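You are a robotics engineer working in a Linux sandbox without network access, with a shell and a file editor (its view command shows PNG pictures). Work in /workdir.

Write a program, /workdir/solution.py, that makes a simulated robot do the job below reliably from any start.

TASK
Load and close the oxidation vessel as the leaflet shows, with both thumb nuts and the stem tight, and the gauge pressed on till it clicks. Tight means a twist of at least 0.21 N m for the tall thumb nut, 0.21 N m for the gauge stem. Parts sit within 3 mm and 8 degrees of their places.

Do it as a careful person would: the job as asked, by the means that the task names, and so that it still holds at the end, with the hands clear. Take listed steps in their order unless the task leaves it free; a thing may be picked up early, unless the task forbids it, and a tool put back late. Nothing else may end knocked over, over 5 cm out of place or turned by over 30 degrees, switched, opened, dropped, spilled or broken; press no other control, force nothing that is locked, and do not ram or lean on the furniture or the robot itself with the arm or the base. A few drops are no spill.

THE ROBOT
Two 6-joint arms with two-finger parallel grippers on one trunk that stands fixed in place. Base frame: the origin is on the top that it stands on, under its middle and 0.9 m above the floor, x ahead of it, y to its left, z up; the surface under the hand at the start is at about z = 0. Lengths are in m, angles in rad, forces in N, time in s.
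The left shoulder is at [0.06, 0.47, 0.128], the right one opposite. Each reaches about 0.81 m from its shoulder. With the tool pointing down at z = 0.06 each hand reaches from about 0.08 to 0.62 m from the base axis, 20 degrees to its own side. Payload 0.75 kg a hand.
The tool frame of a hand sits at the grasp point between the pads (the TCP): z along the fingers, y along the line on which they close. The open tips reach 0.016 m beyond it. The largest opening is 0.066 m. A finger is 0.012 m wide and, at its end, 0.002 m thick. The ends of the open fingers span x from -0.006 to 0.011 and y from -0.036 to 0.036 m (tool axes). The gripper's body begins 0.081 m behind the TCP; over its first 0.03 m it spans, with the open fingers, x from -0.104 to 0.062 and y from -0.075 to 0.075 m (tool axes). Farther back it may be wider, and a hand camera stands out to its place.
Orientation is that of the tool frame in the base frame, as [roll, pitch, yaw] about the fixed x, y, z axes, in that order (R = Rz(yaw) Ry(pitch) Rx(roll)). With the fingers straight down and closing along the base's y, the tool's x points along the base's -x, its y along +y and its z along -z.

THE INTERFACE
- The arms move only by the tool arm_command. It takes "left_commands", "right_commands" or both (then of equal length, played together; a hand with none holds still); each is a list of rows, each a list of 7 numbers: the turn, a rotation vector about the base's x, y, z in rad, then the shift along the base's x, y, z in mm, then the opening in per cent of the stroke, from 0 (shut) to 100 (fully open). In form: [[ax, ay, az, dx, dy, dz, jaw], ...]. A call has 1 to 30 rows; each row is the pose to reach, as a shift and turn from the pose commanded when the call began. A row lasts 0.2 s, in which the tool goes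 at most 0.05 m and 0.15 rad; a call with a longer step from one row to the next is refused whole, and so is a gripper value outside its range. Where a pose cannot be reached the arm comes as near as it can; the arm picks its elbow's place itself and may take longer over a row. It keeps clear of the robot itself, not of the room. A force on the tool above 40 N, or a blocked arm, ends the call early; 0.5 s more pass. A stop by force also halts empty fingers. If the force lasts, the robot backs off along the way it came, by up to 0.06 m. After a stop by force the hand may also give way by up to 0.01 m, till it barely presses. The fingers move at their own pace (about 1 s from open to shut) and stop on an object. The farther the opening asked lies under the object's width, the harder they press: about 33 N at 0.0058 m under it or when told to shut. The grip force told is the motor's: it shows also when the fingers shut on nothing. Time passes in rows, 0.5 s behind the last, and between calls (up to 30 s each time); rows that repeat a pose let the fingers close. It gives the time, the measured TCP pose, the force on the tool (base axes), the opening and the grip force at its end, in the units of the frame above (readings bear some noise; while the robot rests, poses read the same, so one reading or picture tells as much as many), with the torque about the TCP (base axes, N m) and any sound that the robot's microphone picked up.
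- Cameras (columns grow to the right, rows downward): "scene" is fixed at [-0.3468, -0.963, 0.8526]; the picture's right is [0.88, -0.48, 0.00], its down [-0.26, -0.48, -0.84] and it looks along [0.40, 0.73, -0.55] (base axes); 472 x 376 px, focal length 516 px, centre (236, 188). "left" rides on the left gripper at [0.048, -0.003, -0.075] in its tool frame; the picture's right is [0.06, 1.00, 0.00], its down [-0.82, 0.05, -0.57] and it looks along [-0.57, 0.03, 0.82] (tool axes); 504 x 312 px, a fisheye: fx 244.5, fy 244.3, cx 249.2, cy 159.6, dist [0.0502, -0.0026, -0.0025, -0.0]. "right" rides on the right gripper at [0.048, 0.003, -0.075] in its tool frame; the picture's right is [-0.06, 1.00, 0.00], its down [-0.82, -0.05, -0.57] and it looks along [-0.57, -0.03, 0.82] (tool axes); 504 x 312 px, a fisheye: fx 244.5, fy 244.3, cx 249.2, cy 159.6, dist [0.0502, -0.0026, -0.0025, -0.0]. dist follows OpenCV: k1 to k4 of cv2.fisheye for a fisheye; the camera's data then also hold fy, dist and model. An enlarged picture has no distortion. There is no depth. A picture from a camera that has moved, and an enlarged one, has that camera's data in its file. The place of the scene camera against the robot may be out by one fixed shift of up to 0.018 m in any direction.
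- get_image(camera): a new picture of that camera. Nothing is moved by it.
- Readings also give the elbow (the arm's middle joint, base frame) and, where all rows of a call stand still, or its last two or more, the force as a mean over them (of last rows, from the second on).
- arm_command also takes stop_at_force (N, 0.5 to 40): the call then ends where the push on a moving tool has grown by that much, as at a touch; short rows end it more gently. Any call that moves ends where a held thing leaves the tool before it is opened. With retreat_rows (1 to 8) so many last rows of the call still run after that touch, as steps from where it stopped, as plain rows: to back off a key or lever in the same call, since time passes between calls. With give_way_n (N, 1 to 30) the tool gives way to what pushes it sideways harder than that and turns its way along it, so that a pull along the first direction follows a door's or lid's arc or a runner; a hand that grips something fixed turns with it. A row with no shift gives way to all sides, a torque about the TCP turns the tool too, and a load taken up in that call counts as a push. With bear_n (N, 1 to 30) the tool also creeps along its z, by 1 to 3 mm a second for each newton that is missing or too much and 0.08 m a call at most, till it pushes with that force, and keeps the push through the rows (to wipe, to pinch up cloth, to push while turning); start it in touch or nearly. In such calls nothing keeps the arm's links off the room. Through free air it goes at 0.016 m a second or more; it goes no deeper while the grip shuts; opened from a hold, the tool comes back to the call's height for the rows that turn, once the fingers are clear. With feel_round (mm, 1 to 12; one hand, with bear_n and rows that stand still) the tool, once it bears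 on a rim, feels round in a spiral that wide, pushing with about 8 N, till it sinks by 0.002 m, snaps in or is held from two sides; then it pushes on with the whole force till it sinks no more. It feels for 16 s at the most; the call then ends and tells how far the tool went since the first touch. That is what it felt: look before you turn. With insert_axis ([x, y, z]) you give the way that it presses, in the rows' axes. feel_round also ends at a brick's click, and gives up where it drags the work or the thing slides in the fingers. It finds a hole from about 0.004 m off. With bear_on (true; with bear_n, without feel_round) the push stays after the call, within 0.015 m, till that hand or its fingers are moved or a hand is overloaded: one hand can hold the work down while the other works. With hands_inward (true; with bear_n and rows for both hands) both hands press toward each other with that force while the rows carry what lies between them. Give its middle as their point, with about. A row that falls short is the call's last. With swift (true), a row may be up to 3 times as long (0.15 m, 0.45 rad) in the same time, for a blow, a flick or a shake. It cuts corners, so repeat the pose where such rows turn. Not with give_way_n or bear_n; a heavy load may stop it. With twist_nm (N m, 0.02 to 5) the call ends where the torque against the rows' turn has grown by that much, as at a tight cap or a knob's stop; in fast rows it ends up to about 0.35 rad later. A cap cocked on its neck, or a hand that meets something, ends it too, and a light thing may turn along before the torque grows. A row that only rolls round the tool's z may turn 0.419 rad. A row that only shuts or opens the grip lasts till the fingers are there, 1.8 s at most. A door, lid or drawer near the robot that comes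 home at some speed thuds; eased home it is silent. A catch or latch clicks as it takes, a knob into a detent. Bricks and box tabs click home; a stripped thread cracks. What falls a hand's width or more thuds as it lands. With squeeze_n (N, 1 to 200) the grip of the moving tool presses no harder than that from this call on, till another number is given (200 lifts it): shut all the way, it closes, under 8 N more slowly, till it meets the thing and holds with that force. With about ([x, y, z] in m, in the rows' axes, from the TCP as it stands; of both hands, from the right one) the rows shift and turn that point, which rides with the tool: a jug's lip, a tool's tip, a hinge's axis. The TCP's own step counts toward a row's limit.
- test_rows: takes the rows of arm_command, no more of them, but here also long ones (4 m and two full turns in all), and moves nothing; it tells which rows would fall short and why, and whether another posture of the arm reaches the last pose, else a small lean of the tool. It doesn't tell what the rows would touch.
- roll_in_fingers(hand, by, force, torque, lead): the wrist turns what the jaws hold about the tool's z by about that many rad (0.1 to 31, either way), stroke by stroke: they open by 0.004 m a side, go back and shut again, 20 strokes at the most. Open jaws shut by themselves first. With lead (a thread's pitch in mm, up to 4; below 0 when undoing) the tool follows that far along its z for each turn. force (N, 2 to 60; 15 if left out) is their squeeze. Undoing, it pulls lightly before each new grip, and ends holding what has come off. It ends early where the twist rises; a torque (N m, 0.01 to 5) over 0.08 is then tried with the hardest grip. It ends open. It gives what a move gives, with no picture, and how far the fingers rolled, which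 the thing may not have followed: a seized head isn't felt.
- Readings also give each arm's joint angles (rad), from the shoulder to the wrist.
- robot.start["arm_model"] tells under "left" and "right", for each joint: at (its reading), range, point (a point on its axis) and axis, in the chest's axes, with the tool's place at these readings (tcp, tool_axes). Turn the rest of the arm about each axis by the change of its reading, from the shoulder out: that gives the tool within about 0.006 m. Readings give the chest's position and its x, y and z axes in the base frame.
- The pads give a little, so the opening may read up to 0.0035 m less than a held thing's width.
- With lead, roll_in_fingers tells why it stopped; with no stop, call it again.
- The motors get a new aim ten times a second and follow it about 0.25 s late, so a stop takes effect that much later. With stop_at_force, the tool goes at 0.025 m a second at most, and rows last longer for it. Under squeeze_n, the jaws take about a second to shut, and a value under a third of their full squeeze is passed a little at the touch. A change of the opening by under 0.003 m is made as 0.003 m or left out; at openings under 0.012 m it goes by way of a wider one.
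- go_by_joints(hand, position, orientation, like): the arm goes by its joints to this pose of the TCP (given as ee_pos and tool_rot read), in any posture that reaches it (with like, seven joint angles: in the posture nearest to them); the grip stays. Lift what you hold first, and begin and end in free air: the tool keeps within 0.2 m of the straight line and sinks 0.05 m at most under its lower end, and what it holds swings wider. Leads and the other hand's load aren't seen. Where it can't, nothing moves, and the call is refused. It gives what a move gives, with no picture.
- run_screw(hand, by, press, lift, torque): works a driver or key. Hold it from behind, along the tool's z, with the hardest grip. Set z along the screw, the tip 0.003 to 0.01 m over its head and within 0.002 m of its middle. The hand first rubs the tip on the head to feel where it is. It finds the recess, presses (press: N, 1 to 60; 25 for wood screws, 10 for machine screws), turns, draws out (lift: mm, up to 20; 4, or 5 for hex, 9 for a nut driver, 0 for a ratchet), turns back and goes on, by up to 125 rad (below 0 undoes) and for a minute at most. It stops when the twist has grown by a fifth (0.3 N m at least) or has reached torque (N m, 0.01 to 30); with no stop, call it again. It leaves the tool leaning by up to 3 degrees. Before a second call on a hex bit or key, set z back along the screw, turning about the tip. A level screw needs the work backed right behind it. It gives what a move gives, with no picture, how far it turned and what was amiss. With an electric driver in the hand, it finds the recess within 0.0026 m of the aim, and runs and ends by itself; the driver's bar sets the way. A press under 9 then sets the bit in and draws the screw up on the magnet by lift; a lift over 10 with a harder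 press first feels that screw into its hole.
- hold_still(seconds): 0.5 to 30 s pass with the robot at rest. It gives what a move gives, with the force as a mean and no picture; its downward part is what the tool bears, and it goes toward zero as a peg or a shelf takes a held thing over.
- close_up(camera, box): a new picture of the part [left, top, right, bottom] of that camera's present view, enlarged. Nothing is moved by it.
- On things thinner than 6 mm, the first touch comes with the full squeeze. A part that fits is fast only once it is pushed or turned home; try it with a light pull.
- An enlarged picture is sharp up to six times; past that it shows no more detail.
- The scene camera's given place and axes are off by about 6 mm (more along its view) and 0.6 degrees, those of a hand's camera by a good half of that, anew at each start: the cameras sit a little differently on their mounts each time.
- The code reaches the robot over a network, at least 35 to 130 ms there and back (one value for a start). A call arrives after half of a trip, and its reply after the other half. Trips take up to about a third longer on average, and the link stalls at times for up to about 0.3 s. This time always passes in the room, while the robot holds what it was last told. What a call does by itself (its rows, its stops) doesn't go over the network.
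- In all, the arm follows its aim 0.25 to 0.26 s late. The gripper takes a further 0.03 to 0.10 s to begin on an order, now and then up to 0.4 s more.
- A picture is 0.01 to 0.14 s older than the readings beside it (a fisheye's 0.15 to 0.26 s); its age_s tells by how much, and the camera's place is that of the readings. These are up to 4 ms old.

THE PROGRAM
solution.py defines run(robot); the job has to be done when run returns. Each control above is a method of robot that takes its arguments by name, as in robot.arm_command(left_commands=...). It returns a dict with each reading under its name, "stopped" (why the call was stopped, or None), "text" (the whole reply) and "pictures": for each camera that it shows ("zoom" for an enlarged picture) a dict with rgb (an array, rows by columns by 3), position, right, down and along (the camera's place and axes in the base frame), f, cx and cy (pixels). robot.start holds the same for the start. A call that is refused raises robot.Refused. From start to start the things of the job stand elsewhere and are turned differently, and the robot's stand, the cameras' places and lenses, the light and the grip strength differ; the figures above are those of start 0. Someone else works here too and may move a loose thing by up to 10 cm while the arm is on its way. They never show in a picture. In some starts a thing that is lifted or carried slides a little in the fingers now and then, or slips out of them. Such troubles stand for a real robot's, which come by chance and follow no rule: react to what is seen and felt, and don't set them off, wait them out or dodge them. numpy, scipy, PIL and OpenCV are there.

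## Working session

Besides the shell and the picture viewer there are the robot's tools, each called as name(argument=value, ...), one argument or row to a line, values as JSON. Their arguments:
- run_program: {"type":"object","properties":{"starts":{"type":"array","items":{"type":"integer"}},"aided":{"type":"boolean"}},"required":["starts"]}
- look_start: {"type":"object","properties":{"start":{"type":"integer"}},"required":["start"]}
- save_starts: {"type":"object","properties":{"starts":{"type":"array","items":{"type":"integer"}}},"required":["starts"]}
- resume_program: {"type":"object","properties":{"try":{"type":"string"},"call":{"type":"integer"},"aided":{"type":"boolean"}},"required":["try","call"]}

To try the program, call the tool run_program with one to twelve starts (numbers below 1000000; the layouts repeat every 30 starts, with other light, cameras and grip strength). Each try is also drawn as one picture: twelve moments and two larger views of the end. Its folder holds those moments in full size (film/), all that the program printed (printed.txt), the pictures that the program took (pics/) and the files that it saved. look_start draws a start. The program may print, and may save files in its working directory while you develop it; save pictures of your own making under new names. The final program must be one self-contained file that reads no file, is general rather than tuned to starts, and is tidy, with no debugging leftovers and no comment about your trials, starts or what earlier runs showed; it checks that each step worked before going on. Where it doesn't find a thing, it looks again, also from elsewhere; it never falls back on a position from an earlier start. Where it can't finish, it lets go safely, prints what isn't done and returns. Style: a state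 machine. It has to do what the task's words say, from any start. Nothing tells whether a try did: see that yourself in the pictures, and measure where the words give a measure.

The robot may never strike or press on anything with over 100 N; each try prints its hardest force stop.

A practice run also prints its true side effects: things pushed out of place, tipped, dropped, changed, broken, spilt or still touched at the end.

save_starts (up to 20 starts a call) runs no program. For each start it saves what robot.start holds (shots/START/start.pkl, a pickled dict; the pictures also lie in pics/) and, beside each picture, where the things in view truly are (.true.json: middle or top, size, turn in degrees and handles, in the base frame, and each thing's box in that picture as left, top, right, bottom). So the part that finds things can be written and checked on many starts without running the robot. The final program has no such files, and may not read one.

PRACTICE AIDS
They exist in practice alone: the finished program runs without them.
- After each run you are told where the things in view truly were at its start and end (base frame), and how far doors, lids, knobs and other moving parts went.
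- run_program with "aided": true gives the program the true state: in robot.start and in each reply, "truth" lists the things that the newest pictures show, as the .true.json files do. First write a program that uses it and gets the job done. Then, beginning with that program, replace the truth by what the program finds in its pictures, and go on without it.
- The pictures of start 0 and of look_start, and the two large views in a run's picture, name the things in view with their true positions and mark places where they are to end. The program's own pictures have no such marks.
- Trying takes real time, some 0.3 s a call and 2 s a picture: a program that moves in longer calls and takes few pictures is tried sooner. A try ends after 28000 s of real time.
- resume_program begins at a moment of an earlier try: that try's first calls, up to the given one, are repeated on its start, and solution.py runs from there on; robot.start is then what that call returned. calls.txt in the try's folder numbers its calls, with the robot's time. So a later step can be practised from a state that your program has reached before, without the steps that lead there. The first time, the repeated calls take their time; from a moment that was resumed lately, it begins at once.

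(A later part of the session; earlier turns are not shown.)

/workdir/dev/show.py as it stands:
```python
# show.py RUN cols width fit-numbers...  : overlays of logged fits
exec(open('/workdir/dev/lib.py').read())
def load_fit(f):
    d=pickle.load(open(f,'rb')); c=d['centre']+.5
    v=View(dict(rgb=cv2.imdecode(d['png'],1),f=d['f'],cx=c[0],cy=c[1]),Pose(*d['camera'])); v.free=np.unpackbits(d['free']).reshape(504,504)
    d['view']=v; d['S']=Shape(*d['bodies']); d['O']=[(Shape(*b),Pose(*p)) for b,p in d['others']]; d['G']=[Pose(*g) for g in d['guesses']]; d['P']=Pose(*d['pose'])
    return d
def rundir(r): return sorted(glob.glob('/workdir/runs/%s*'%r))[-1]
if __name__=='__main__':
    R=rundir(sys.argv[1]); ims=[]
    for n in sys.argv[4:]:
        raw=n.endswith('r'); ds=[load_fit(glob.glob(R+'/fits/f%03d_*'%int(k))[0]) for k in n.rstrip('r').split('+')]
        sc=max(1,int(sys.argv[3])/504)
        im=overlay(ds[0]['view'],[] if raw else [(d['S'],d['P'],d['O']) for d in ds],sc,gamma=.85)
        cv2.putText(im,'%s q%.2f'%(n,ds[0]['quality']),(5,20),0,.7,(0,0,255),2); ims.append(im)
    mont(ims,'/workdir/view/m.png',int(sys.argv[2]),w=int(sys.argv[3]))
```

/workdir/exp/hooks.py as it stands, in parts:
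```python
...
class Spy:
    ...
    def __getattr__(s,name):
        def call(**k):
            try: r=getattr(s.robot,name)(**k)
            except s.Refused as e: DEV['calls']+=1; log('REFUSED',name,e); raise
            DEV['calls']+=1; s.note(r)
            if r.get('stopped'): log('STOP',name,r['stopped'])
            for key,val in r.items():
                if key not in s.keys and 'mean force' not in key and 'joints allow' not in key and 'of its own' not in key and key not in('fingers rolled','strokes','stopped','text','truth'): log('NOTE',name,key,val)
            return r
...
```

```bash
cd /workdir; W=200 dev/lg 033_start51 433 464 "approach|TRUTH reach"; echo; W=170 dev/lg 033_start51 247 298 "approach|mix|STATE"
```

```text
[433 784] NOTE arm_command stops so far 1, the hardest at 45 N
[433 784] STATE plan head right
[433 784] PLAN 0.59 right (56, 26, 10) tilt 0 [0.96 1.17 1.81 -0.02 0.91 1.9 ] None
[433 784] STATE reach head right
[434 784] NOTE arm_command stops so far 1, the hardest at 45 N
[435 788] NOTE arm_command stops so far 1, the hardest at 45 N
[436 788] f259_HEAD q 0.40 n 570 p [265.2 -175.3 0.7] d [-1.6 -0.7 0.7] lean 0.3
[436 788] f260_HEAD q 0.43 n 513 p [265. -175.4 0.7] d [-1.6 -0.7 0.7] lean 0.4
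[437 792] NOTE arm_command stops so far 1, the hardest at 45 N
[438 795] NOTE arm_command stops so far 1, the hardest at 45 N
[439 795] f261_HEAD q 0.43 n 705 p [265.4 -175.2 1.1] d [0.3 0.1 0.4] lean 0.2
[439 795] f262_HEAD q 0.44 n 703 p [265.4 -175.2 1.1] d [0.3 0.1 0.4] lean 0.3
[439 795] grasp miss [0.81 -0.3 39.9 ] 0.0408
[440 797] NOTE arm_command stops so far 1, the hardest at 45 N
[441 797] f263_HEAD q 0.50 n 807 p [265.3 -175. 1. ] d [-0.2 0.2 -0.1] lean 0.1
[441 797] f264_HEAD q 0.49 n 805 p [265.6 -174.9 1. ] d [-0.1 0.2 -0.1] lean 0.5
[441 797] grasp depth [1.38 0.02 1.77]
[442 798] NOTE arm_command stops so far 1, the hardest at 45 N
[443 798] f265_HEAD q 0.51 n 808 p [265.6 -174.9 1.4] d [0.3 0.1 0.3] lean 0.1
[443 798] f266_HEAD q 0.51 n 808 p [265.6 -174.9 1.4] d [0.3 0.1 0.3] lean 0.2
[443 798] grasp depth [1.49 0.84 0.24]
[443 798] STATE lift head right
[444 800] NOTE arm_command stops so far 1, the hardest at 45 N
[444 800] closed 0.0555 33.9
[445 802] NOTE arm_command stops so far 1, the hardest at 45 N
[446 802] f267_HEAD q 0.56 n 790 p [262.4 -178.7 35.6] d [-0.1 -0.2 -0.4] lean 1.0
[446 802] f268_HEAD q 0.55 n 789 p [262.4 -178.7 35.6] d [-0.1 -0.2 -0.4] lean 1.0
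[446 802] held 0.0555 [5.02 -0.17 5.93] [-0.26 0.39 1.63]
[446 802] STATE carry head right
[447 809] NOTE arm_command stops so far 1, the hardest at 45 N
[448 812] NOTE arm_command stops so far 1, the hardest at 45 N
[448 812] STATE align head right
[449 812] f269_HEAD q 0.57 n 791 p [284.7 25.4 125.3] d [-0. -0.1 -0. ] lean 2.0
[449 812] f270_HEAD q 0.57 n 790 p [284.7 25.4 125.3] d [-0. -0.1 -0. ] lean 2.0
[449 812] f271_mix q 0.58 n 455 p [284.2 21.5 -1. ] d [0.7 -1.6 -1. ] lean 0.4
[449 812] miss [-0.58 -4.74 -11.29] [2.01 -0.09 -0.58]
[450 816] NOTE arm_command stops so far 1, the hardest at 45 N
[451 816] f272_HEAD q 0.59 n 789 p [284. 20.6 114.8] d [-0. -0. -0.] lean 0.6
[451 816] f273_HEAD q 0.59 n 789 p [284. 20.6 114.8] d [-0. -0. -0.] lean 0.6
[451 816] f274_mix q 0.57 n 443 p [284.2 21.9 -1.2] d [-0.1 0.4 -0.1] lean 0.4
[451 816] miss [-0.02 0.6 -0.93] [0.4 0.43 -0.15]
[452 820] NOTE arm_command stops so far 1, the hardest at 45 N
[453 823] NOTE arm_command stops so far 1, the hardest at 45 N
[454 826] NOTE arm_command stops so far 1, the hardest at 45 N
[455 828] NOTE arm_command stops so far 1, the hardest at 45 N
[456 828] f275_HEAD q 0.59 n 789 p [284.3 21.1 114.6] d [0. -0. 0.] lean 0.1
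[456 828] f276_HEAD q 0.58 n 790 p [284.3 21.1 114.6] d [0. -0. 0.] lean 0.1
[456 828] f277_mix q 0.55 n 452 p [284.2 21.6 -1.1] d [0.1 -0.2 0. ] lean 0.3
[456 828] miss [-0.19 -0.13 -0.69] [-0.11 0.07 0.29]
[456 828] STATE insert head right
[457 830] NOTE arm_command stops so far 1, the hardest at 45 N
[458 830] f278_HEAD q 0.62 n 760 p [284.2 20.7 96.2] d [-0. 0. -0.] lean 0.2
[458 830] f279_HEAD q 0.62 n 760 p [284.2 20.7 96.2] d [-0. 0. -0.] lean 0.2
[458 830] f280_mix q 0.57 n 459 p [284.1 21.9 -1.4] d [0.1 0.6 -0.3] lean 0.2
[458 830] lowered [-0.19 -1.1 5.58] wanted 9.0 0.1667 [4.1, 10.2, -2.8]
[459 833] NOTE arm_command stops so far 1, the hardest at 45 N
[460 833] f281_HEAD q 0.62 n 759 p [284.3 20.8 92.8] d [-0. -0. -0.] lean 0.4
[460 833] f282_HEAD q 0.62 n 759 p [284.3 20.8 92.8] d [-0. 0. -0.] lean 0.4
[460 833] f283_mix q 0.55 n 441 p [284. 22.1 -1.3] d [-0. 0.2 0.1] lean 0.2
[460 833] lowered [-0.12 -1.21 2.11] wanted 0.0 0.4278 [2.0, 8.5, 0.4]
[460 833] TRUTH insert head [([0.29, 0.018, 0.117], 1, 0.091, 74.0)]
[460 833] STATE release head right
[461 835] NOTE arm_command stops so far 1, the hardest at 45 N
[462 836] NOTE arm_command stops so far 1, the hardest at 45 N
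[463 837] NOTE arm_command stops so far 1, the hardest at 45 N
[463 837] STATE check head right
[464 837] f284_mix q 0.61 n 355 p [284. 21.5 -1.8] d [-0.1 -0.6 -0.5] lean 0.2
[464 837] f285_HEAD q 0.65 n 646 p [284.2 20.5 92.4] d [-0.2 -0.8 2.1] lean 0.4
[464 837] inspect head 0.6491 True [-1. 0.14 2.12] 0.4418
[464 837] TRUTH check head [([0.29, 0.019, 0.117], 0, 0.092, 74.0)]
[464 837] STATE plan washer right

[247 455] f130_SPRING q 0.47 n 507 p [138.9 196.1 -1.4] d [-0.2 0.1 0.4] lean 1.0
[247 455] f131_SPRING q 0.48 n 493 p [140.1 193.9 -3.6] d [0.9 -2. -1.7] lean 2.0
[247 455] grasp depth [-1.44 0.73 -0.06]
[247 455] TRUTH reach spring [([0.146, 0.194, 0.008], 0, 0.0, 75.0)]
[248 457] closed 0.0216 5.3
[250 458] f132_SPRING q 0.56 n 427 p [136.8 196.5 40.1] d [-0.1 0. 0. ] lean 1.4
[250 458] f133_SPRING q 0.55 n 416 p [136.4 197.5 42. ] d [-0.4 1. 1.9] lean 1.7
[250 458] held 0.0216 [1.19 -0.16 10.51] [-1.23 0.93 0.19]
[252 464] f134_SPRING q 0.51 n 198 p [285.9 21.4 131.2] d [-0.5 -0. 0.7] lean 0.9
[252 464] f135_SPRING q 0.53 n 196 p [284.8 21.5 133.5] d [-1.5 0.1 2.9] lean 0.3
[252 464] miss [-3.31 0.76 -8.42] [0.21 0.88 -0. ]
[255 470] f137_SPRING q 0.56 n 188 p [282. 21.7 124.3] d [-0.2 -0. 0.4] lean 0.2
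[255 470] f138_SPRING q 0.58 n 207 p [283.8 21.8 121.4] d [-0.1 0.1 -3. ] lean 12.0
[255 470] miss [0.44 0.88 -1.73] [0.15 0.11 0. ]
[260 482] f140_SPRING q 0.56 n 187 p [282. 22.5 122.2] d [-0.2 0.1 0.1] lean 1.4
[260 482] f141_SPRING q 0.57 n 202 p [283.9 22.4 119.2] d [0.2 0.1 -3.5] lean 11.7
[260 482] miss [0.8 -0.24 0.79] [0.55 1.28 0. ]
[264 491] f143_SPRING q 0.55 n 188 p [282.9 22.9 123.3] d [0. -0. -0.] lean 0.5
[264 491] f144_SPRING q 0.59 n 208 p [284.3 22.9 121.7] d [-0.3 -0. -2.1] lean 13.6
[264 491] miss [-0.23 -0.57 -0.27] [-0.16 0.5 0. ]
[266 493] f146_SPRING q 0.41 n 142 p [282.6 21.4 110. ] d [0.1 0.1 1.2] lean 1.0
[266 493] f147_SPRING q 0.55 n 165 p [282. 21.2 113.6] d [-2.2 -0.2 4.3] lean 12.7
[266 493] lowered [-1.53 -0.7 4.4 ] wanted 0.0 12.7477 [0.5, -1.1, 6.1]
[268 495] f149_SPRING q 0.29 n 117 p [280.6 20.3 108.3] d [-1.7 -0.4 -1.2] lean 13.3
[268 495] f150_SPRING q 0.59 n 186 p [284.1 20.8 119.9] d [0.6 0. 9.8] lean 36.0
[268 495] lowered [0.62 -0.35 10. ] wanted 0.0 36.003 [1.6, -0.9, 11.4]
[268 495] TROUBLE insert the spring does not go in [([0.289, 0.019, 0.118], 1, 0.11, 144.0)]
[271 501] f152_SPRING q 0.58 n 290 p [286.5 22.1 131.9] d [0.1 0. 0.8] lean 0.7
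[271 501] f153_SPRING q 0.60 n 298 p [286.4 22. 128. ] d [0. 0. -3.] lean 0.7
[271 501] miss [-2.26 0.73 -9. ] [0.42 0.52 -0. ]
[276 513] f155_SPRING q 0.56 n 242 p [278.8 19.5 122.2] d [-2.1 -2.2 -0.5] lean 1.3
[276 513] f156_SPRING q 0.59 n 240 p [278.7 19.5 118.1] d [-2.3 -2.2 -4.6] lean 0.9
[276 513] miss [4.99 2.97 -0.58] [1.14 -0.67 -0. ]
[279 519] f158_SPRING q 0.51 n 233 p [283.7 23.5 121.6] d [-0. 0.2 -0.2] lean 1.5
[279 519] f159_SPRING q 0.63 n 228 p [283.6 22.9 114.8] d [-0.2 -0.1 -7. ] lean 1.5
[279 519] miss [0.66 -0.45 0. ] [-1.16 0.9 -0. ]
[281 522] f161_SPRING q 0.57 n 235 p [284.6 23.4 120.7] d [0. -0. -0.] lean 0.3
[281 522] f162_SPRING q 0.57 n 249 p [284.5 23.4 117.1] d [-0.1 -0. -3.6] lean 0.3
[281 522] miss [-0.36 0.02 0.81] [-0.08 0.28 0. ]
[283 524] f164_SPRING q 0.40 n 236 p [282.5 18.7 119.8] d [-1.4 -1. 0.3] lean 2.2
[283 524] f165_SPRING q 0.58 n 221 p [284. 19.6 113.7] d [-0.1 -0.2 -5.8] lean 1.9
[283 524] lowered [-0.24 -3.12 5.5 ] wanted 0.0 1.9374 [1.4, 1.8, 15.5]
[285 526] f167_SPRING q 0.58 n 219 p [283.8 19.1 113.3] d [-0.1 -0.1 -0.3] lean 2.6
[285 526] f168_SPRING q 0.52 n 176 p [284.3 20.3 106.7] d [0.1 0.7 -7.7] lean 12.5
[285 526] lowered [-0.35 -3.74 4.77] wanted 0.0 2.564 [-0.1, 6.9, 21.0]
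[285 526] TROUBLE insert the spring does not go in [([0.29, 0.017, 0.122], 7, 0.113, -171.0)]
[286 528] big miss left [-1. 4.9 -24.5] [3. 0.3 0.2] q0 [-0.85 0.93 1.23 -0.72 1.22 -1.33] q [-0.85 0.93 1.2 -0.67 1.27 -1.39] dq [-5. -24. 30. 29. -20. -5.]
[289 538] f170_SPRING q 0.47 n 218 p [282.1 22.2 130.2] d [-0.5 0. 0.7] lean 1.2
[289 538] f171_SPRING q 0.61 n 201 p [281.6 22.2 128.6] d [-1.1 0.1 -1.6] lean 8.6
[289 538] miss [1.25 0.79 -6.71] [-2.18 -8.27 0. ]
[291 541] f173_SPRING q 0.52 n 190 p [283.6 23.5 122.7] d [-0. -0. -0.] lean 0.7
[291 541] f174_SPRING q 0.58 n 193 p [283.6 23.5 122.7] d [-0.2 0.1 0.1] lean 2.1
[291 541] miss [-0.82 -0.65 -1.11] [0.24 0.65 -0. ]
[293 544] f176_SPRING q 0.59 n 186 p [282.5 22.9 120.3] d [0. -0. -0.1] lean 0.1
[293 544] f177_SPRING q 0.60 n 215 p [282.9 22.7 119.6] d [0.1 0. -0. ] lean 8.1
[293 544] miss [-0.03 -0.01 0.72] [0.01 -0.07 0. ]
[295 546] f179_SPRING q 0.56 n 153 p [283.6 20.5 111.4] d [0. -0.1 -0.3] lean 0.7
[295 546] f180_SPRING q 0.56 n 154 p [283.7 20.5 111.2] d [0.1 -0.1 -0.5] lean 0.7
[295 546] lowered [0.82 -1.63 0.83] wanted 0.0 0.7279 [-0.5, 0.9, 7.2]
[295 546] TRUTH insert spring [([0.29, 0.018, 0.122], 2, 0.114, -51.0)]
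```

```bash
cd /workdir; sed -i 's/joints allow|of its own|/joints allow|of its own|stops so far|/' dev/lg; sed -i "s/and 'of its own' not in key/and 'of its own' not in key and 'stops so far' not in key/" exp/hooks.py; W=170 dev/lg 033_start42 262 300 "approach|mix|STATE"; echo; W=170 dev/lg 033_start43 296 357 "approach|mix|STATE"; python3 dev/show.py 033_start51 4 400 259 267 275+277 285
```

```text
[263 490] candidates [(0.75), (0.05), (0.04)]
[263 490] located washer 0.75 [0.12 0.25 0.01] 0.0
[263 490] board rib board 105.85305
[263 490] TRUTH find washer [([0.119, 0.251, 0.009], 180, 0.008, 82.0), ([0.15, 0.184, 0.017], 0, 0.016, -62.0)]
[263 490] PLAN 0.13 left (20, 1, 2.3) tilt 0 [-1.29 1.52 2.3 -0.02 0.78 -0.75] None
[267 507] f128_WASHER q 0.71 n 184 p [118.9 251.7 6.6] d [-0.5 0.5 -1. ] lean 0.1
[270 513] f129_WASHER q 0.64 n 362 p [118.9 251.8 7.3] d [-0. 0.1 0.7] lean 0.2
[270 513] f130_WASHER q 0.64 n 363 p [118.9 251.8 7.3] d [0. 0.1 0.7] lean 0.6
[270 513] grasp miss [0.93 0.94 9.77] 0.0093
[272 514] f131_WASHER q 0.37 n 400 p [119.6 246.4 8.3] d [0.7 -5.5 1. ] lean 0.3
[272 514] f132_WASHER q 0.64 n 395 p [120. 245.8 6.9] d [1.1 -6. -0.4] lean 0.5
[272 514] grasp depth [0.74 0.78 8.94]
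[273 516] STOP arm_command stopped in row 2 (left hand): the force on the tool passed its limit at 45 N (the readings are from after the stop); the commanded pose is now 
[273 516] NOTE arm_command stopped in row 2 (left hand) the force on the tool passed its limit at 45 N (the readings are from after the stop); the commanded pose is now t
[274 516] f133_WASHER q 0.64 n 398 p [121. 240.7 7.2] d [1.1 -5.1 0.2] lean 0.2
[274 516] grasp depth [0.79 0.28 8.78]
[276 516] f134_WASHER q 0.64 n 395 p [122. 236.2 7. ] d [0.9 -4.5 -0.2] lean 0.2
[276 516] f135_WASHER q 0.64 n 395 p [122.1 236.1 6.9] d [1. -4.6 -0.3] lean 0.4
[276 516] grasp depth [0.69 0.17 8.32]
[276 516] TROUBLE reach the fingers do not get round the washer [([0.122, 0.235, 0.009], 180, 0.008, 82.0), ([0.153, 0.169, 0.017], 0, 0.016, -62.0)]
[279 520] TROUBLE plan no arm can take the washer to its place [([0.122, 0.236, 0.009], 180, 0.008, 82.0), ([0.153, 0.169, 0.017], 0, 0.016, -62.0)]
[281 525] candidates [(0.77), (0.04), 0.0]
[281 525] located washer 0.77 [0.12 0.24 0.01] 0.0
[281 525] board rib board 109.08408
[281 525] TRUTH find washer [([0.122, 0.236, 0.009], 180, 0.008, 82.0), ([0.153, 0.169, 0.017], 0, 0.016, -62.0)]
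[281 525] PLAN 0.15 left (20, 1, 2.3) tilt 0 [-1.29 1.48 2.26 -0.02 0.79 -1.53] None
[284 538] f136_WASHER q 0.74 n 181 p [122.8 236.5 4.7] d [0.8 0.2 -3. ] lean 0.1
[288 546] f137_WASHER q 0.57 n 367 p [121.9 230.9 5.3] d [-0.9 -5.6 0.6] lean 0.1
[288 546] f138_WASHER q 0.59 n 373 p [121. 230.7 6.9] d [-1.9 -5.8 2.2] lean 0.2
[288 546] grasp miss [2.86 -2.98 11.29] 0.0093
[292 555] f139_WASHER q 0.59 n 375 p [120.5 226.1 6.9] d [-1.4 -4.8 1.7] lean 0.3
[292 555] f140_WASHER q 0.60 n 374 p [120.7 226.1 6.7] d [-1.2 -4.8 1.4] lean 0.8
[292 555] grasp miss [1.53 -5.69 4.12] 0.0093
[294 558] f141_WASHER q 0.56 n 358 p [121. 225.2 5.7] d [0.5 -0.9 -1.3] lean 0.1
[294 558] f142_WASHER q 0.56 n 358 p [121. 225.2 5.7] d [0.4 -0.9 -1.2] lean 0.3
[294 558] grasp miss [-0.34 -0.6 11.16] 0.0093
[295 560] STOP arm_command stopped in row 3 (left hand): the force on the tool passed its limit at 41 N (the readings are from after the stop); the commanded pose is now 
[295 560] NOTE arm_command stopped in row 3 (left hand) the force on the tool passed its limit at 41 N (the readings are from after the stop); the commanded pose is now t
[296 560] f143_WASHER q 0.10 n 413 p [121.2 223.9 5.8] d [0.2 -1.2 0.1] lean 0.0
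[296 560] f144_WASHER q 0.58 n 418 p [121.3 218.4 6.2] d [0.3 -6.8 0.6] lean 1.3
[296 560] grasp depth [0.63 -1.19 9.94]
[298 561] f145_WASHER q 0.20 n 411 p [122.6 213.9 6.5] d [1.3 -4.5 0.2] lean 0.0
[298 561] f146_WASHER q 0.60 n 411 p [122.4 213.3 6.7] d [1.1 -5.1 0.5] lean 0.6
[298 561] grasp depth [0.71 -0.97 8.94]
[300 562] f147_WASHER q 0.11 n 412 p [125.3 210.4 8.6] d [3. -2.9 1.8] lean 0.1
[300 562] f148_WASHER q 0.63 n 407 p [125. 205.3 6.2] d [2.6 -8. -0.6] lean 1.5
[300 562] grasp depth [0.34 -1.14 8.75]
[300 562] TROUBLE reach the fingers do not get round the washer [([0.125, 0.204, 0.009], 180, 0.008, 83.0), ([0.157, 0.137, 0.017], 0, 0.016, -62.0)]

[300 571] candidates [(0.7), 0.0, 0.0]
[300 571] located washer 0.7 [0.23 0.19 0.01] 0.0
[300 571] board rib board 71.105835
[300 571] TRUTH find washer [([0.233, 0.188, 0.009], 0, 0.008, -149.0), ([0.22, 0.211, 0.017], 0, 0.016, -61.0)]
[300 571] PLAN 0.07 left (20, 1, 2.3) tilt 0 [-1.02 1.25 1.94 0.01 0.85 -1.77] (array([440. , 370.87, 0. ]), (0.0))
[304 588] f180_WASHER q 0.77 n 180 p [230. 189.4 7. ] d [-0.7 1.8 -7. ] lean 0.1
[304 588] TRUTH reach washer [([0.233, 0.188, 0.009], 0, 0.008, -149.0), ([0.22, 0.211, 0.017], 0, 0.016, -61.0)]
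[304 588] TROUBLE plan no arm can take the washer to its place [([0.233, 0.188, 0.009], 0, 0.008, -149.0), ([0.22, 0.211, 0.017], 0, 0.016, -61.0)]
[306 592] candidates [(0.7), (0.05), 0.0]
[306 592] located washer 0.7 [0.23 0.19 0.01] 0.0
[306 592] board rib board 62.610004
[306 592] TRUTH find washer [([0.233, 0.188, 0.009], 0, 0.008, -149.0), ([0.22, 0.211, 0.017], 0, 0.016, -61.0)]
[306 592] PLAN 0.04 left (20, 1, 2.3) tilt 0 [-1.02 1.25 1.94 0.01 0.85 -1.77] (array([440. , 370.87, 0. ]), (0.0))
[309 603] f181_WASHER q 0.77 n 180 p [230.2 189.4 7. ] d [-0.5 -0.3 -6.7] lean 0.0
[309 603] TRUTH reach washer [([0.233, 0.188, 0.009], 0, 0.008, -149.0), ([0.22, 0.211, 0.017], 0, 0.016, -61.0)]
[309 603] TROUBLE plan no arm can take the washer to its place [([0.233, 0.188, 0.009], 0, 0.008, -149.0), ([0.22, 0.211, 0.017], 0, 0.016, -61.0)]
[311 607] candidates [(0.73), (0.04), 0.0]
[311 607] located washer 0.73 [0.23 0.19 0. ] 0.0
[311 607] board rib board 63.689156
[311 607] TRUTH find washer [([0.233, 0.188, 0.009], 0, 0.008, -149.0), ([0.22, 0.211, 0.017], 0, 0.016, -61.0)]
[311 607] TROUBLE plan no arm can take the washer to its place [([0.233, 0.188, 0.009], 0, 0.008, -149.0), ([0.22, 0.211, 0.017], 0, 0.016, -61.0)]
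[313 610] candidates [(0.74), 0.0, 0.0]
[313 610] located washer 0.74 [0.23 0.19 0.01] 0.0
[313 610] board rib board 59.95283
[313 610] TRUTH find washer [([0.233, 0.188, 0.009], 0, 0.008, -149.0), ([0.22, 0.211, 0.017], 0, 0.016, -61.0)]
[313 610] PLAN 0.16 left (20, 1, 2.3) tilt 0 [-1.04 1.23 1.94 0.01 0.83 1.05] None
[317 628] f182_WASHER q 0.63 n 184 p [229.8 189.8 7. ] d [-1. 0.3 -0.8] lean 0.0
[317 628] f183_WASHER q 0.83 n 88 p [215.1 212.3 11.4] d [-15.5 22.8 -4.6] lean 5.5
[317 628] TRUTH reach washer [([0.233, 0.188, 0.009], 0, 0.008, -149.0), ([0.22, 0.211, 0.017], 0, 0.016, -61.0)]
[317 628] PLAN 0.47 left (20, 1, 2.3) tilt 0 [-0.98 1.34 2.07 -0.12 0.77 0.41] None
[320 634] f184_WASHER q 0.74 n 113 p [217. 211.8 13.2] d [1.8 -0.6 1.8] lean 0.0
[320 634] TRUTH reach washer [([0.233, 0.188, 0.009], 0, 0.008, -149.0), ([0.22, 0.211, 0.017], 0, 0.016, -61.0)]
[320 634] PLAN 0.35 left (20, 1, 3.5) tilt -15 [-0.86 1.29 2.04 -0.33 0.86 1.93] None
[323 640] f185_WASHER q 0.66 n 102 p [216.8 213. 15.3] d [-0.2 1.2 2.1] lean 0.0
[325 643] f186_WASHER q 0.74 n 205 p [217.5 213.2 15.6] d [0.7 0.3 0.3] lean 0.2
[325 643] grasp miss [-0.03 0.21 12.76] 0.013
[327 645] f187_WASHER q 0.71 n 225 p [217.3 213.3 15.3] d [-0.2 0. -0.3] lean 0.2
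[327 645] grasp depth [1.3 0.08 0.06]
[327 645] TRUTH reach washer [([0.233, 0.188, 0.009], 0, 0.008, -149.0), ([0.22, 0.211, 0.017], 0, 0.016, -61.0)]
[328 646] closed 0.0192 17.7
[330 648] f188_WASHER q 0.68 n 331 p [216.9 213.5 57.3] d [-1. -0.6 0.1] lean 1.8
[330 648] held 0.0192 [3.96 -0.01 11.46] [0.28 1.4 -0.86]
[332 653] f189_WASHER q 0.69 n 128 p [239.6 133.5 119.5] d [0. -0. 0.] lean 0.5
[332 653] miss [-2.6 -0.5 -4.95] [-0.44 0.31 0. ]
[334 656] f191_WASHER q 0.71 n 122 p [237.6 132.5 115.7] d [0. 0. 0.1] lean 0.3
[334 656] miss [-0.8 0.5 -1.19] [0.25 -0.22 -0. ]
[337 662] f193_WASHER q 0.76 n 122 p [237.6 133. 114.6] d [0. 0.1 0.1] lean 0.4
[337 662] miss [-0.66 -0. -0.42] [0.38 -0.03 0. ]
[339 664] f195_WASHER q 0.76 n 95 p [236.4 132.7 104.2] d [-0. 0.1 0. ] lean 0.1
[339 664] lowered [-0.3 -0.57 4.85] wanted 3.9103 0.1122 [0.0, -0.9, 1.6]
[339 664] TRUTH insert washer [([0.233, 0.188, 0.009], 0, 0.008, -149.0), ([0.24, 0.131, 0.106], 2, 0.105, -15.0)]
[343 669] f198_WASHER q 0.51 n 139 p [236.5 133.1 99.7] d [-0.1 0.1 -0.2] lean 0.9
[343 669] f199_WASHER q 0.50 n 140 p [236.5 133.3 99.7] d [-0.2 0.3 -0.2] lean 1.6
[343 669] inspect washer 0.5108 True [0.09 0.12 -0.23] 0.1682
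[343 669] TRUTH check washer [([0.233, 0.188, 0.009], 0, 0.008, -149.0), ([0.24, 0.132, 0.101], 0, 0.1, -21.0)]
[343 669] PLAN 0.40 left (20, 1, 3.5) tilt 0 [-1.02 1.33 2.04 0.01 0.83 -1.77] None
[346 677] f200_WASHER q 0.70 n 176 p [229.7 189.3 9.1] d [12.1 -22.1 -7.3] lean 0.0
[346 677] TRUTH reach washer [([0.233, 0.188, 0.009], 0, 0.008, -149.0), ([0.24, 0.132, 0.101], 0, 0.1, -21.0)]
[346 677] PLAN 0.42 left (20, 1, 2.3) tilt 0 [-1.02 1.25 1.95 0.01 0.83 -1.95] None
[349 682] f201_WASHER q 0.77 n 185 p [230.2 189.9 6.5] d [0.5 0.6 -2.5] lean 0.1
[352 688] f202_WASHER q 0.66 n 366 p [229.8 189.6 7.1] d [-0.4 -0.2 0.6] lean 0.2
[352 688] grasp miss [0.18 0.66 9.68] 0.0093
[354 689] f203_WASHER q 0.67 n 411 p [230.4 188.2 6.8] d [0.6 -1.4 -0.3] lean 0.2
[354 689] grasp depth [0.19 0.63 9.96]
[355 690] STOP arm_command stopped in row 2 (left hand): the force on the tool passed its limit at 45 N (the readings are from after the stop); the commanded pose is now 
[355 690] NOTE arm_command stopped in row 2 (left hand) the force on the tool passed its limit at 45 N (the readings are from after the stop); the commanded pose is now t
[356 690] f204_WASHER q 0.66 n 412 p [231.7 186.6 6.8] d [1.3 -1.7 -0. ] lean 0.2
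[356 690] grasp depth [-0.1 -0.07 10.53]
```

View /workdir/view/m.png

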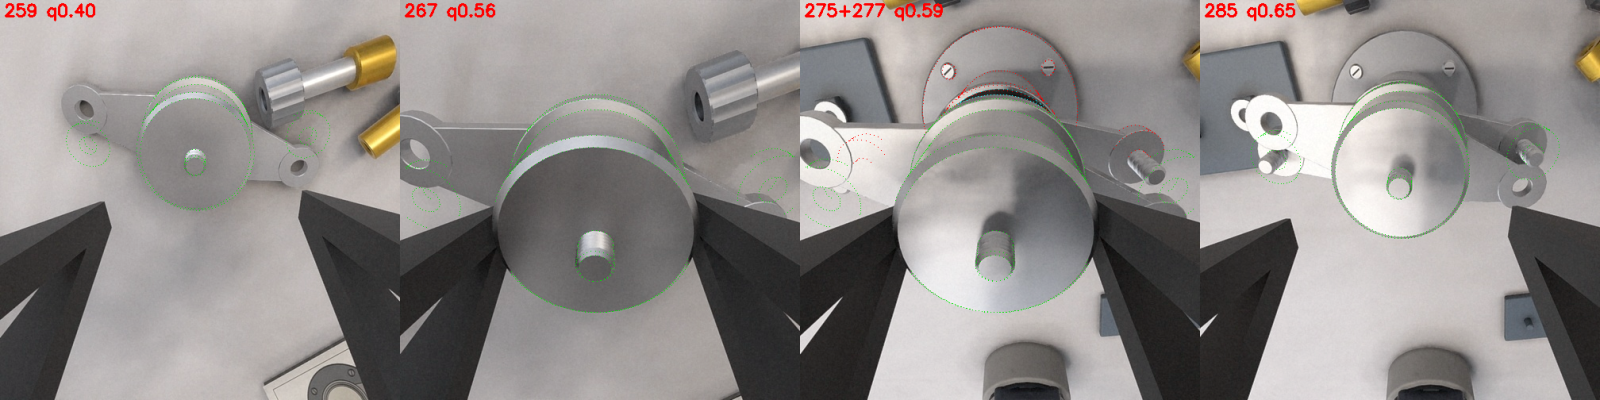

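```bash
cd /workdir; for f in runs/03[13]_*/log.txt; do awk -v f=${f:5:11} '/STATE lift/{t=$2+0} /STATE/{s=$4" "$5} /STOP.*left the tool/{print f,$1,s,$2-t" s after grip",$7,$8}' $f; done; W=190 dev/lg 033_start41 340 420 "approach|mix|stroke|f[0-9]*_|grasp|miss"| head -40;  W=190 dev/lg 033_start38 470 560 "approach|mix|stroke|grasp|miss" | grep -B6 -A3 "TROUBLE check"
```

```text
031_start34 [475 lift nut 3 s after grip row 4
031_start47 [733 lift gauge 3 s after grip row 4
031_start57 [171 carry ring 10 s after grip row 29
031_start57 [187 carry head 7 s after grip row 8
033_start43 [720 lift nut 4 s after grip row 4
033_start51 [924 lift nut 4 s after grip row 4
033_start54 [272 lift washer 3 s after grip row 1
033_start54 [292 lift washer 3 s after grip row 3
033_start54 [357 set_down nut 4 s after grip row 4
[340 640] candidates [(0.07), (0.06), (0.06), (0.05), (0.01)]
[341 644] TRUTH find nut [([0.34, 0.032, 0.129], 0, 0.109, 20.0), ([0.158, -0.13, 0.02], 78, 0.002, -170.0)]
[341 644] STATE check nut right
[342 644] inspect nut 0.5064 True [0.57 0.04 9.77] 0.2737
[342 644] TRUTH check nut [([0.34, 0.032, 0.129], 0, 0.109, 20.0), ([0.158, -0.13, 0.02], 78, 0.002, -170.0)]
[342 644] STATE plan nut right
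[342 644] PLAN 0.53 right (27.8, 34, 4) tilt 52 [1.05 0.93 1.54 0.4 1.38 -2.52] (array([390. , -230.2, 0. ]), (0.0))
[342 644] STATE reach nut right
[349 658] TRUTH reach nut [([0.34, 0.032, 0.129], 0, 0.109, 20.0), ([0.158, -0.13, 0.02], 78, 0.002, -170.0)]
[349 658] STATE lift nut right
[350 660] closed 0.0265 31.7
[352 661] held 0.0265 [4.82 0.42 9.67] [0.34 1.19 0.66]
[352 661] STATE set_down nut right
[355 673] setting [0.39 -0.23 0.02] 0.1524
[356 675] set [0.39 -0.23 -0. ] 0.7199
[359 679] STATE plan nut right
[359 679] PLAN 0.99 right (27.8, 34, 4) tilt 0 [0.61 1.06 1.58 0.04 1.05 2.21] None
[359 679] STATE reach nut right
[367 692] TRUTH reach nut [([0.34, 0.032, 0.129], 0, 0.109, 20.0), ([0.393, -0.23, 0.02], 0, 0.0, -86.0)]
[367 692] STATE lift nut right
[368 693] closed 0.0263 32.2
[370 694] held 0.0263 [2.09 0.28 11.86] [0.78 0.19 0.34]
[370 694] STATE carry nut right
[372 706] STATE align nut right
[377 712] STATE insert nut right
[379 714] lowered [-1.28 0.79 8.84] wanted 7.3 0.7281 [-1.8, -0.2, 12.1]
[379 714] TRUTH insert nut [([0.34, 0.032, 0.129], 0, 0.109, 20.0), ([0.34, -0.092, 0.129], 0, 0.109, -175.0)]
[379 714] STATE screw nut right
[410 780] STATE release nut right
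[413 784] STATE check nut right
[414 784] inspect nut 0.4891 True [0.71 0.32 3.92] 0.4112
[414 784] TRUTH check nut [([0.34, 0.032, 0.129], 0, 0.109, 20.0), ([0.34, -0.092, 0.122], 0, 0.102, -62.0)]
[414 784] STATE plan nut right
[414 784] PLAN 0.98 right (27.8, 34, 4) tilt 0 [0.93 0.99 1.11 0.04 1.45 -2.19] None
[414 784] STATE reach nut right
```

```bash
cd /workdir; grep -h "inspect" runs/033_*/log.txt | sed 's/[][]/ /g' | awk '{k=$4; q[k]=q[k] sprintf(" %.2f%s/%.0f",$5,($6=="True"?"":"!"),$9)} END{for(k in q) print k":"q[k]}'; grep -B4 -A1 "TROUBLE check the nut is not to be" runs/033_start{38,41,51}/log.txt | cut -c10-190
```

```text
gauge: 0.78/2 0.82/1 0.74/2 0.78/1 0.72/2 0.75/0 0.88/2 0.86/1 0.71/1 0.78/1 0.75/2 0.81/1 0.79/3 0.73/0 0.87/2 0.75/0 0.83/2 0.80/0
nut: 0.46/-2 0.45/1 0.36/1 0.42/-4 0.37!/0 0.53/-1 0.45/1 0.51/10 0.49/4 0.44!/1 0.54/4 0.08!/-1 0.49/3 0.43/1 0.43/-2 0.39/4 0.45/-0 0.45/-0 0.42/-1 0.35/-5 0.44/-1 0.40/-1 0.41/-3 0.43/-0 0.49/-2 0.40/-1 0.40/-2 0.44/0 0.43/-0 0.45/0 0.46/-4 0.47/2 0.46/-2 0.45/4 0.46/4 0.41/3 0.47/4 0.44/3 0.42/3 0.39/-3 0.42/-0 0.45/-1 0.36/-5 0.44/-0 0.46/-1 0.38/-2 0.47/-0 0.49/1 0.47/-5 0.33/-7 0.42/-0 0.42/2 0.37/4 0.43/4 0.46/2 0.38/4 0.41/4 0.38/3 0.16!/-8 0.48/4 0.50!/5 0.47/2 0.42/3 0.40/4 0.41/4
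washer: 0.66/0 0.56/1 0.51/-0 0.59/0 0.61/-0 0.24/-2 0.44/-1 0.29/-0 0.59/-0
liner: 0.43/-1 0.44/-1 0.46/-2 0.51/-1 0.48/-1 0.51/-1 0.39/-0 0.46/-1
gasket: 0.91/-1 0.81/-1 0.85/-1 0.28/7 0.78/-1 0.04!/-1 0.03!/-0 0.04!/-0 0.05!/-1 0.82/-1 0.22/1 0.24/0 0.23/0
ring: 0.52/-8 0.50/-8 0.43/-6 0.45!/-7 0.52/14 0.77/-1 0.63/-1 0.59/1 0.77/-1 0.73/-0 0.41/-6 0.35/-4 0.36/16 0.45/-1 0.78/14 0.85/-2 0.46/5 0.79/-0
spring: 0.53/-1 0.60/-0 0.56/-1 0.56/0 0.54/-1 0.54/-0 0.41/0 0.59/-3 0.65/-1 0.55/0 0.62/-1
head: 0.73/1 0.73/-2 0.75/0 0.69/-1 0.66/0 0.65/-2 0.73/1 0.65/2 0.52/-4 0.73/-3
cover: 0.71/0 0.79/0 0.69/-0 0.61/1 0.63/-0 0.58/1 0.55/-0 0.61/-1 0.71/-0 0.76/0 0.79/0
coil: 0.76/-1 0.51/1 0.43/-2 0.41/1 0.53/1 0.53/1 0.44/1 0.59/2
stem: 0.53/2 0.58/2 0.58/2 0.51/2 0.51/1 0.53/2 0.53/2 0.52/2 0.56/2 0.53/3 0.55/2 0.56/2 0.54/2 0.53/2 0.56/2 0.54/2 0.59/2 0.55/2 0.52/3 0.52/-2 0.53/2 0.52/2 0.49/1 0.54/1 0.55/2 0.61/2 0.59/2
start38/log.txt-[801 1448]   f308_mix q 0.57 n 912 p [344.3 -23.4   0.9] d [ 0.4 -0.  -0.4] lean 1.1
start38/log.txt-[801 1448]   f309_NUT q 0.37 n 324 p [344.9 -87.3 102.5] d [-1.  -0.5  0.5] lean 1.3
start38/log.txt-[801 1448]   f310_NUT q 0.38 n 321 p [344.3 -87.1 102.4] d [-1.2 -0.4  0.4] lean 2.1
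start38/log.txt-[801 1448] inspect nut 0.3746 False [-0.56  1.08  0.5 ] 0.3911
start38/log.txt:[801 1448] TROUBLE check the nut is not to be seen [([0.34, -0.092, 0.121], 0, 0.101, 110.0), ([0.34, 0.032, 0.122], 0, 0.102, 48.0)]
start38/log.txt-[801 1448] STATE recover nut right

start41/log.txt-[437 815]   f133_mix q 0.43 n 818 p [336.5 -29.   -1. ] d [-0.   1.5 -3.3] lean 0.3
start41/log.txt-[437 815]   f134_NUT q 0.44 n 313 p [336.8 -92.3 101.8] d [-0.3 -0.6  1.1] lean 0.3
start41/log.txt-[437 815]   f135_NUT q 0.46 n 299 p [335.4 -91.  101.3] d [-1.   0.2  0.6] lean 2.8
start41/log.txt-[437 815] inspect nut 0.4441 False [-0.7   0.49  1.11] 0.5139
start41/log.txt:[437 815] TROUBLE check the nut is not to be seen [([0.34, 0.032, 0.129], 0, 0.109, 20.0), ([0.34, -0.092, 0.122], 0, 0.102, -118.0)]
start41/log.txt-[437 815] STATE recover nut right

start41/log.txt-[499 928]   f143_mix q 0.49 n 670 p [335.7 -29.   -3.8] d [-0.4  1.6  0.5] lean 0.1
start41/log.txt-[499 928]   f144_NUT q 0.05 n 336 p [335.7  34.7  87.4] d [ -0.7   2.  -10.8] lean 0.7
start41/log.txt-[499 928]   f145_NUT q 0.08 n 372 p [330.5  30.7  96.8] d [-6.  -3.2 -1.4] lean 3.0
start41/log.txt-[499 928] inspect nut 0.0802 False [-2.25  5.73 -1.43] 2.9925
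start41/log.txt:[499 928] TROUBLE check the nut is not to be seen [([0.37, 0.039, 0.012], 77, -0.011, -18.0), ([0.34, -0.092, 0.122], 0, 0.102, -118.0)]
start41/log.txt-[499 928] STATE recover nut left

start51/log.txt-[984 1723]   f451_mix q 0.29 n 604 p [282.6  22.1   4. ] d [-0.6  0.8  5.2] lean 0.7
start51/log.txt-[984 1723]   f452_NUT q 0.33 n 288 p [283.9  84.2  99.1] d [ 1.5 -0.6 -6.5] lean 0.6
start51/log.txt-[984 1723]   f453_NUT q 0.35 n 283 p [285.8  84.3  96.8] d [ 2.8 -0.6 -8.8] lean 1.5
start51/log.txt-[984 1723] inspect nut 0.3296 True [-0.62 -1.12 -6.51] 0.8698
start51/log.txt:[984 1723] TROUBLE check the nut is not to be seen [([0.29, -0.042, 0.122], 0, 0.102, -151.0), ([0.29, 0.082, 0.12], 0, 0.1, 80.0)]
start51/log.txt-[984 1723] STATE recover nut left
```

```bash
cd /workdir; grep -n "TROUBLE screw\|TROUBLE reach the right" runs/033_start54/log.txt | cut -c1-80; n=$(grep "TROUBLE screw" runs/033_start54/log.txt | head -1 | sed 's/\[\([0-9]*\).*/\1/'); W=200 dev/lg 033_start54 $((n-16)) $n "approach|STATE|f[0-9]*_"; echo; W=200 dev/lg 033_start54 1000 1012 "approach"; echo; W=200 dev/lg 033_start41 745 783 "approach|STATE (rec|rel)"
```

```text
564:[425 832] TROUBLE screw the fingers have lost the nut [([0.095, 0.001, 0.012
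1142:[1009 1784] TROUBLE reach the right arm was stopped: stopped in row 8 (righ
[412 806] miss [0.5 0.29 -2.26] [0.14 -0.2 0. ]
[414 808] lowered [-0.05 -1.62 9.07] wanted 7.3 0.5453 [1.9, -3.5, 2.4]
[414 808] TRUTH insert nut [([0.341, 0.029, 0.13], 1, 0.11, -170.0), ([0.343, -0.384, 0.014], 90, 0.0, -48.0)]
[415 812] stroke 5.0313 -0.0006 [338.25 26.63 153.27] 0.0262 [1.0, 0.1, -0.6] [-105.0, -48.0]
[420 821] stroke 4.207 0.0207 [336.94 28.02 152.5 ] 0.027 [-0.7, -0.2, -0.3] [-41.0, -48.0]
[425 832] stroke 3.3822 0.0397 [337.63 27.84 150.17] 0.0 [-1.6, 1.0, -0.8] [15.0, -48.0]
[425 832] TROUBLE screw the fingers have lost the nut [([0.095, 0.001, 0.012], 78, -0.008, 15.0), ([0.343, -0.384, 0.014], 90, 0.0, -48.0)]

[1000 1772] stroke -0.0683 0.4097 [336.06 -30.11 152.62] 0.0271 [0.9, 2.4, 0.4] [-178.0]
[1001 1774] stroke -0.093 0.2292 [337.36 -30.01 152.91] 0.0271 [2.8, 5.1, -0.4] [-178.0]
[1002 1774] stroke -0.1156 0.3906 [337.86 -30.62 153.01] 0.0271 [4.8, 5.0, 1.0] [-178.0]
[1003 1776] stroke -0.1404 0.3202 [338.55 -30.72 153.21] 0.0273 [3.9, 5.4, 0.3] [-179.0]
[1003 1776] STATE release stem right
[1006 1779] STATE check stem right
[1007 1779] f317_mix q 0.61 n 980 p [339.5 -33.3 -3.9] d [-0.4 -1.1 -0. ] lean 0.3
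[1007 1779] f318_STEM q 0.59 n 567 p [340.2 -33.4 132.2] d [0.2 -0.5 2.1] lean 0.6
[1007 1779] f319_STEM q 0.59 n 567 p [340.2 -33.4 132.2] d [0.2 -0.5 2.2] lean 0.6
[1007 1779] inspect stem 0.5924 True [-0.21 -0.09 2.13] 0.5519
[1007 1779] TRUTH check stem [([0.34, -0.03, 0.16], 0, 0.13, -179.0)]
[1007 1779] STATE plan gauge right
[1007 1779] PLAN 0.72 right (52, 29, 6) tilt -15 [0.76 0.63 0.89 0.25 1.18 -1.2 ] None
[1007 1779] STATE reach gauge right
[1009 1784] STOP arm_command stopped in row 8 (right hand): the force on the tool passed its limit at 46 N (the readings are from after the stop); the commanded pose is now the measured one
[1009 1784] NOTE arm_command stopped in row 8 (right hand) the force on the tool passed its limit at 46 N (the readings are from after the stop); the commanded pose is now the measured one
[1009 1784] big miss right [-68. -8.9 60.8] [0.4 0.2 4.2] q0 [1.01 0.75 0.43 -0. 1.83 -1.01] q [0.8 0.95 1.03 0.25 1.36 -1.18] dq [74. 238. 200. 6. 35. 9.]
[1009 1784] TROUBLE reach the right arm was stopped: stopped in row 8 (right hand): the force on the tool passed its limit at 46 N (the readings are from after the stop); the commanded pose is now the
[1009 1784] STATE recover gauge right
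[1012 1786] STATE plan gauge right
[1012 1786] PLAN 0.72 right (52, 29, 6) tilt -15 [0.76 0.63 0.89 0.25 1.18 -1.2 ] None
[1012 1786] STATE reach gauge right

[745 1383] f248_STEM q 0.31 n 560 p [363.9 -286.2 7.8] d [-1.4 3.5 0.2] lean 88.0
[745 1383] f249_STEM q 0.29 n 564 p [364.7 -288.4 8.5] d [-0.5 1.3 1.5] lean 86.9
[745 1383] grasp miss [-3.66 0.02 59.02] 0.0568
[748 1388] f250_STEM q 0.32 n 569 p [363.7 -286.2 8.6] d [-0.2 0. 0.3] lean 89.0
[748 1388] f251_STEM q 0.31 n 571 p [363.7 -286.2 8.6] d [-0.2 0. 0.3] lean 89.1
[748 1388] grasp miss [-1.35 -0.74 56.44] 0.0568
[750 1391] f252_STEM q 0.28 n 537 p [363.7 -286.9 11.5] d [0.2 -0.6 1.3] lean 92.0
[750 1391] f253_STEM q 0.33 n 542 p [364.4 -287. 12. ] d [0.5 -0.9 1.5] lean 92.5
[750 1391] grasp depth [-0.47 0.79 -1.89]
[750 1391] TRUTH reach stem [([0.377, -0.312, 0.012], 96, -0.009, 45.0)]
[750 1391] STATE lift stem right
[751 1392] closed 0.0269 32.5
[753 1393] f254_STEM q 0.40 n 480 p [363.1 -286.9 52.2] d [-0.6 0.7 0.9] lean 94.0
[753 1393] f255_STEM q 0.32 n 466 p [362.3 -286.5 51. ] d [-1.1 1.1 0.2] lean 93.1
[753 1393] held 0.0269 [0.28 0.23 9.21] [-0.88 -5.97 0.12]
[753 1393] STATE set_down stem right
[755 1400] f256_STEM q 0.47 n 489 p [389.4 -302.6 25.1] d [-0.2 0. -0.5] lean 2.1
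[755 1400] f257_STEM q 0.46 n 491 p [389.4 -302.5 25.1] d [-0.2 0. -0.6] lean 2.2
[755 1400] setting [0.39 -0.3 0.03] 2.1375
[757 1402] f258_STEM q 0.45 n 486 p [389.4 -305. 13.5] d [0. -0. -0.] lean 0.3
[757 1402] f259_STEM q 0.44 n 486 p [389.4 -304.9 13.5] d [0. -0. -0.] lean 0.3
[757 1402] setting [0.39 -0.3 0.01] 0.3266
[758 1404] set [0.39 -0.31 0. ] 0.7071
[761 1408] STATE plan stem right
[761 1408] PLAN 0.78 right (27.6, 10, 4) tilt 0 [0.44 1.12 1.77 0.04 0.92 -0.04] None
[761 1408] STATE reach stem right
[764 1415] f260_STEM q 0.56 n 357 p [390.9 -304.5 1.3] d [-0. 0.6 1.3] lean 0.3
[764 1415] f261_STEM q 0.57 n 357 p [390.9 -304.5 1.3] d [-0. 0.6 1.3] lean 0.3
[766 1418] f262_STEM q 0.53 n 612 p [390.6 -304.7 1.2] d [-0.3 -0.2 -0.1] lean 0.3
[766 1418] f263_STEM q 0.53 n 612 p [390.6 -304.6 1.2] d [-0.3 -0.2 -0. ] lean 0.4
[766 1418] grasp miss [-0.06 0.71 61.52] 0.0615
[768 1421] f264_STEM q 0.61 n 516 p [390.9 -304.6 0. ] d [0.2 0.1 -1.2] lean 0.5
[768 1421] f265_STEM q 0.61 n 516 p [391. -304.5 0. ] d [0.2 0.1 -1.2] lean 0.5
[768 1421] grasp depth [-0.14 1.12 2.15]
[770 1422] f266_STEM q 0.60 n 522 p [391.2 -304.5 0.1] d [0.3 0. 0.1] lean 0.4
[770 1422] f267_STEM q 0.60 n 522 p [391.2 -304.5 0.1] d [0.3 0. 0.1] lean 0.5
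[770 1422] grasp depth [-0.32 0.81 0.5 ]
[770 1422] TRUTH reach stem [([0.393, -0.305, 0.031], 0, 0.0, -48.0)]
[770 1422] STATE lift stem right
[771 1424] closed 0.027 31.6
[773 1425] f268_STEM q 0.08 n 376 p [389.6 -307.4 39.5] d [0.9 -0.2 0.2] lean 0.4
[773 1425] f269_STEM q 0.19 n 195 p [397.6 -302. 38.5] d [4.9 3.5 -3.2] lean 26.5
[773 1425] TROUBLE lift the stem is not seen in the hand [([0.39, -0.307, 0.034], 0, 0.003, -48.0)]
[774 1426] STATE set_down stem right
[776 1429] f270_STEM q 0.05 n 367 p [393.6 -294.1 36.1] d [0.6 1. 0.3] lean 2.2
[776 1429] f271_STEM q 0.23 n 193 p [404.1 -288.7 30.4] d [6.9 4.9 -8.1] lean 29.0
[776 1429] setting [0.4 -0.29 0.03] 28.6825
[778 1436] TROUBLE set_down the stem is not in the hand [([0.39, -0.303, 0.031], 2, 0.0, -46.0)]
[781 1440] STATE give_up stem right
[781 1440] SKIP stem
[781 1440] STATE clear_hands stem right
[783 1443] STATE report stem right
```

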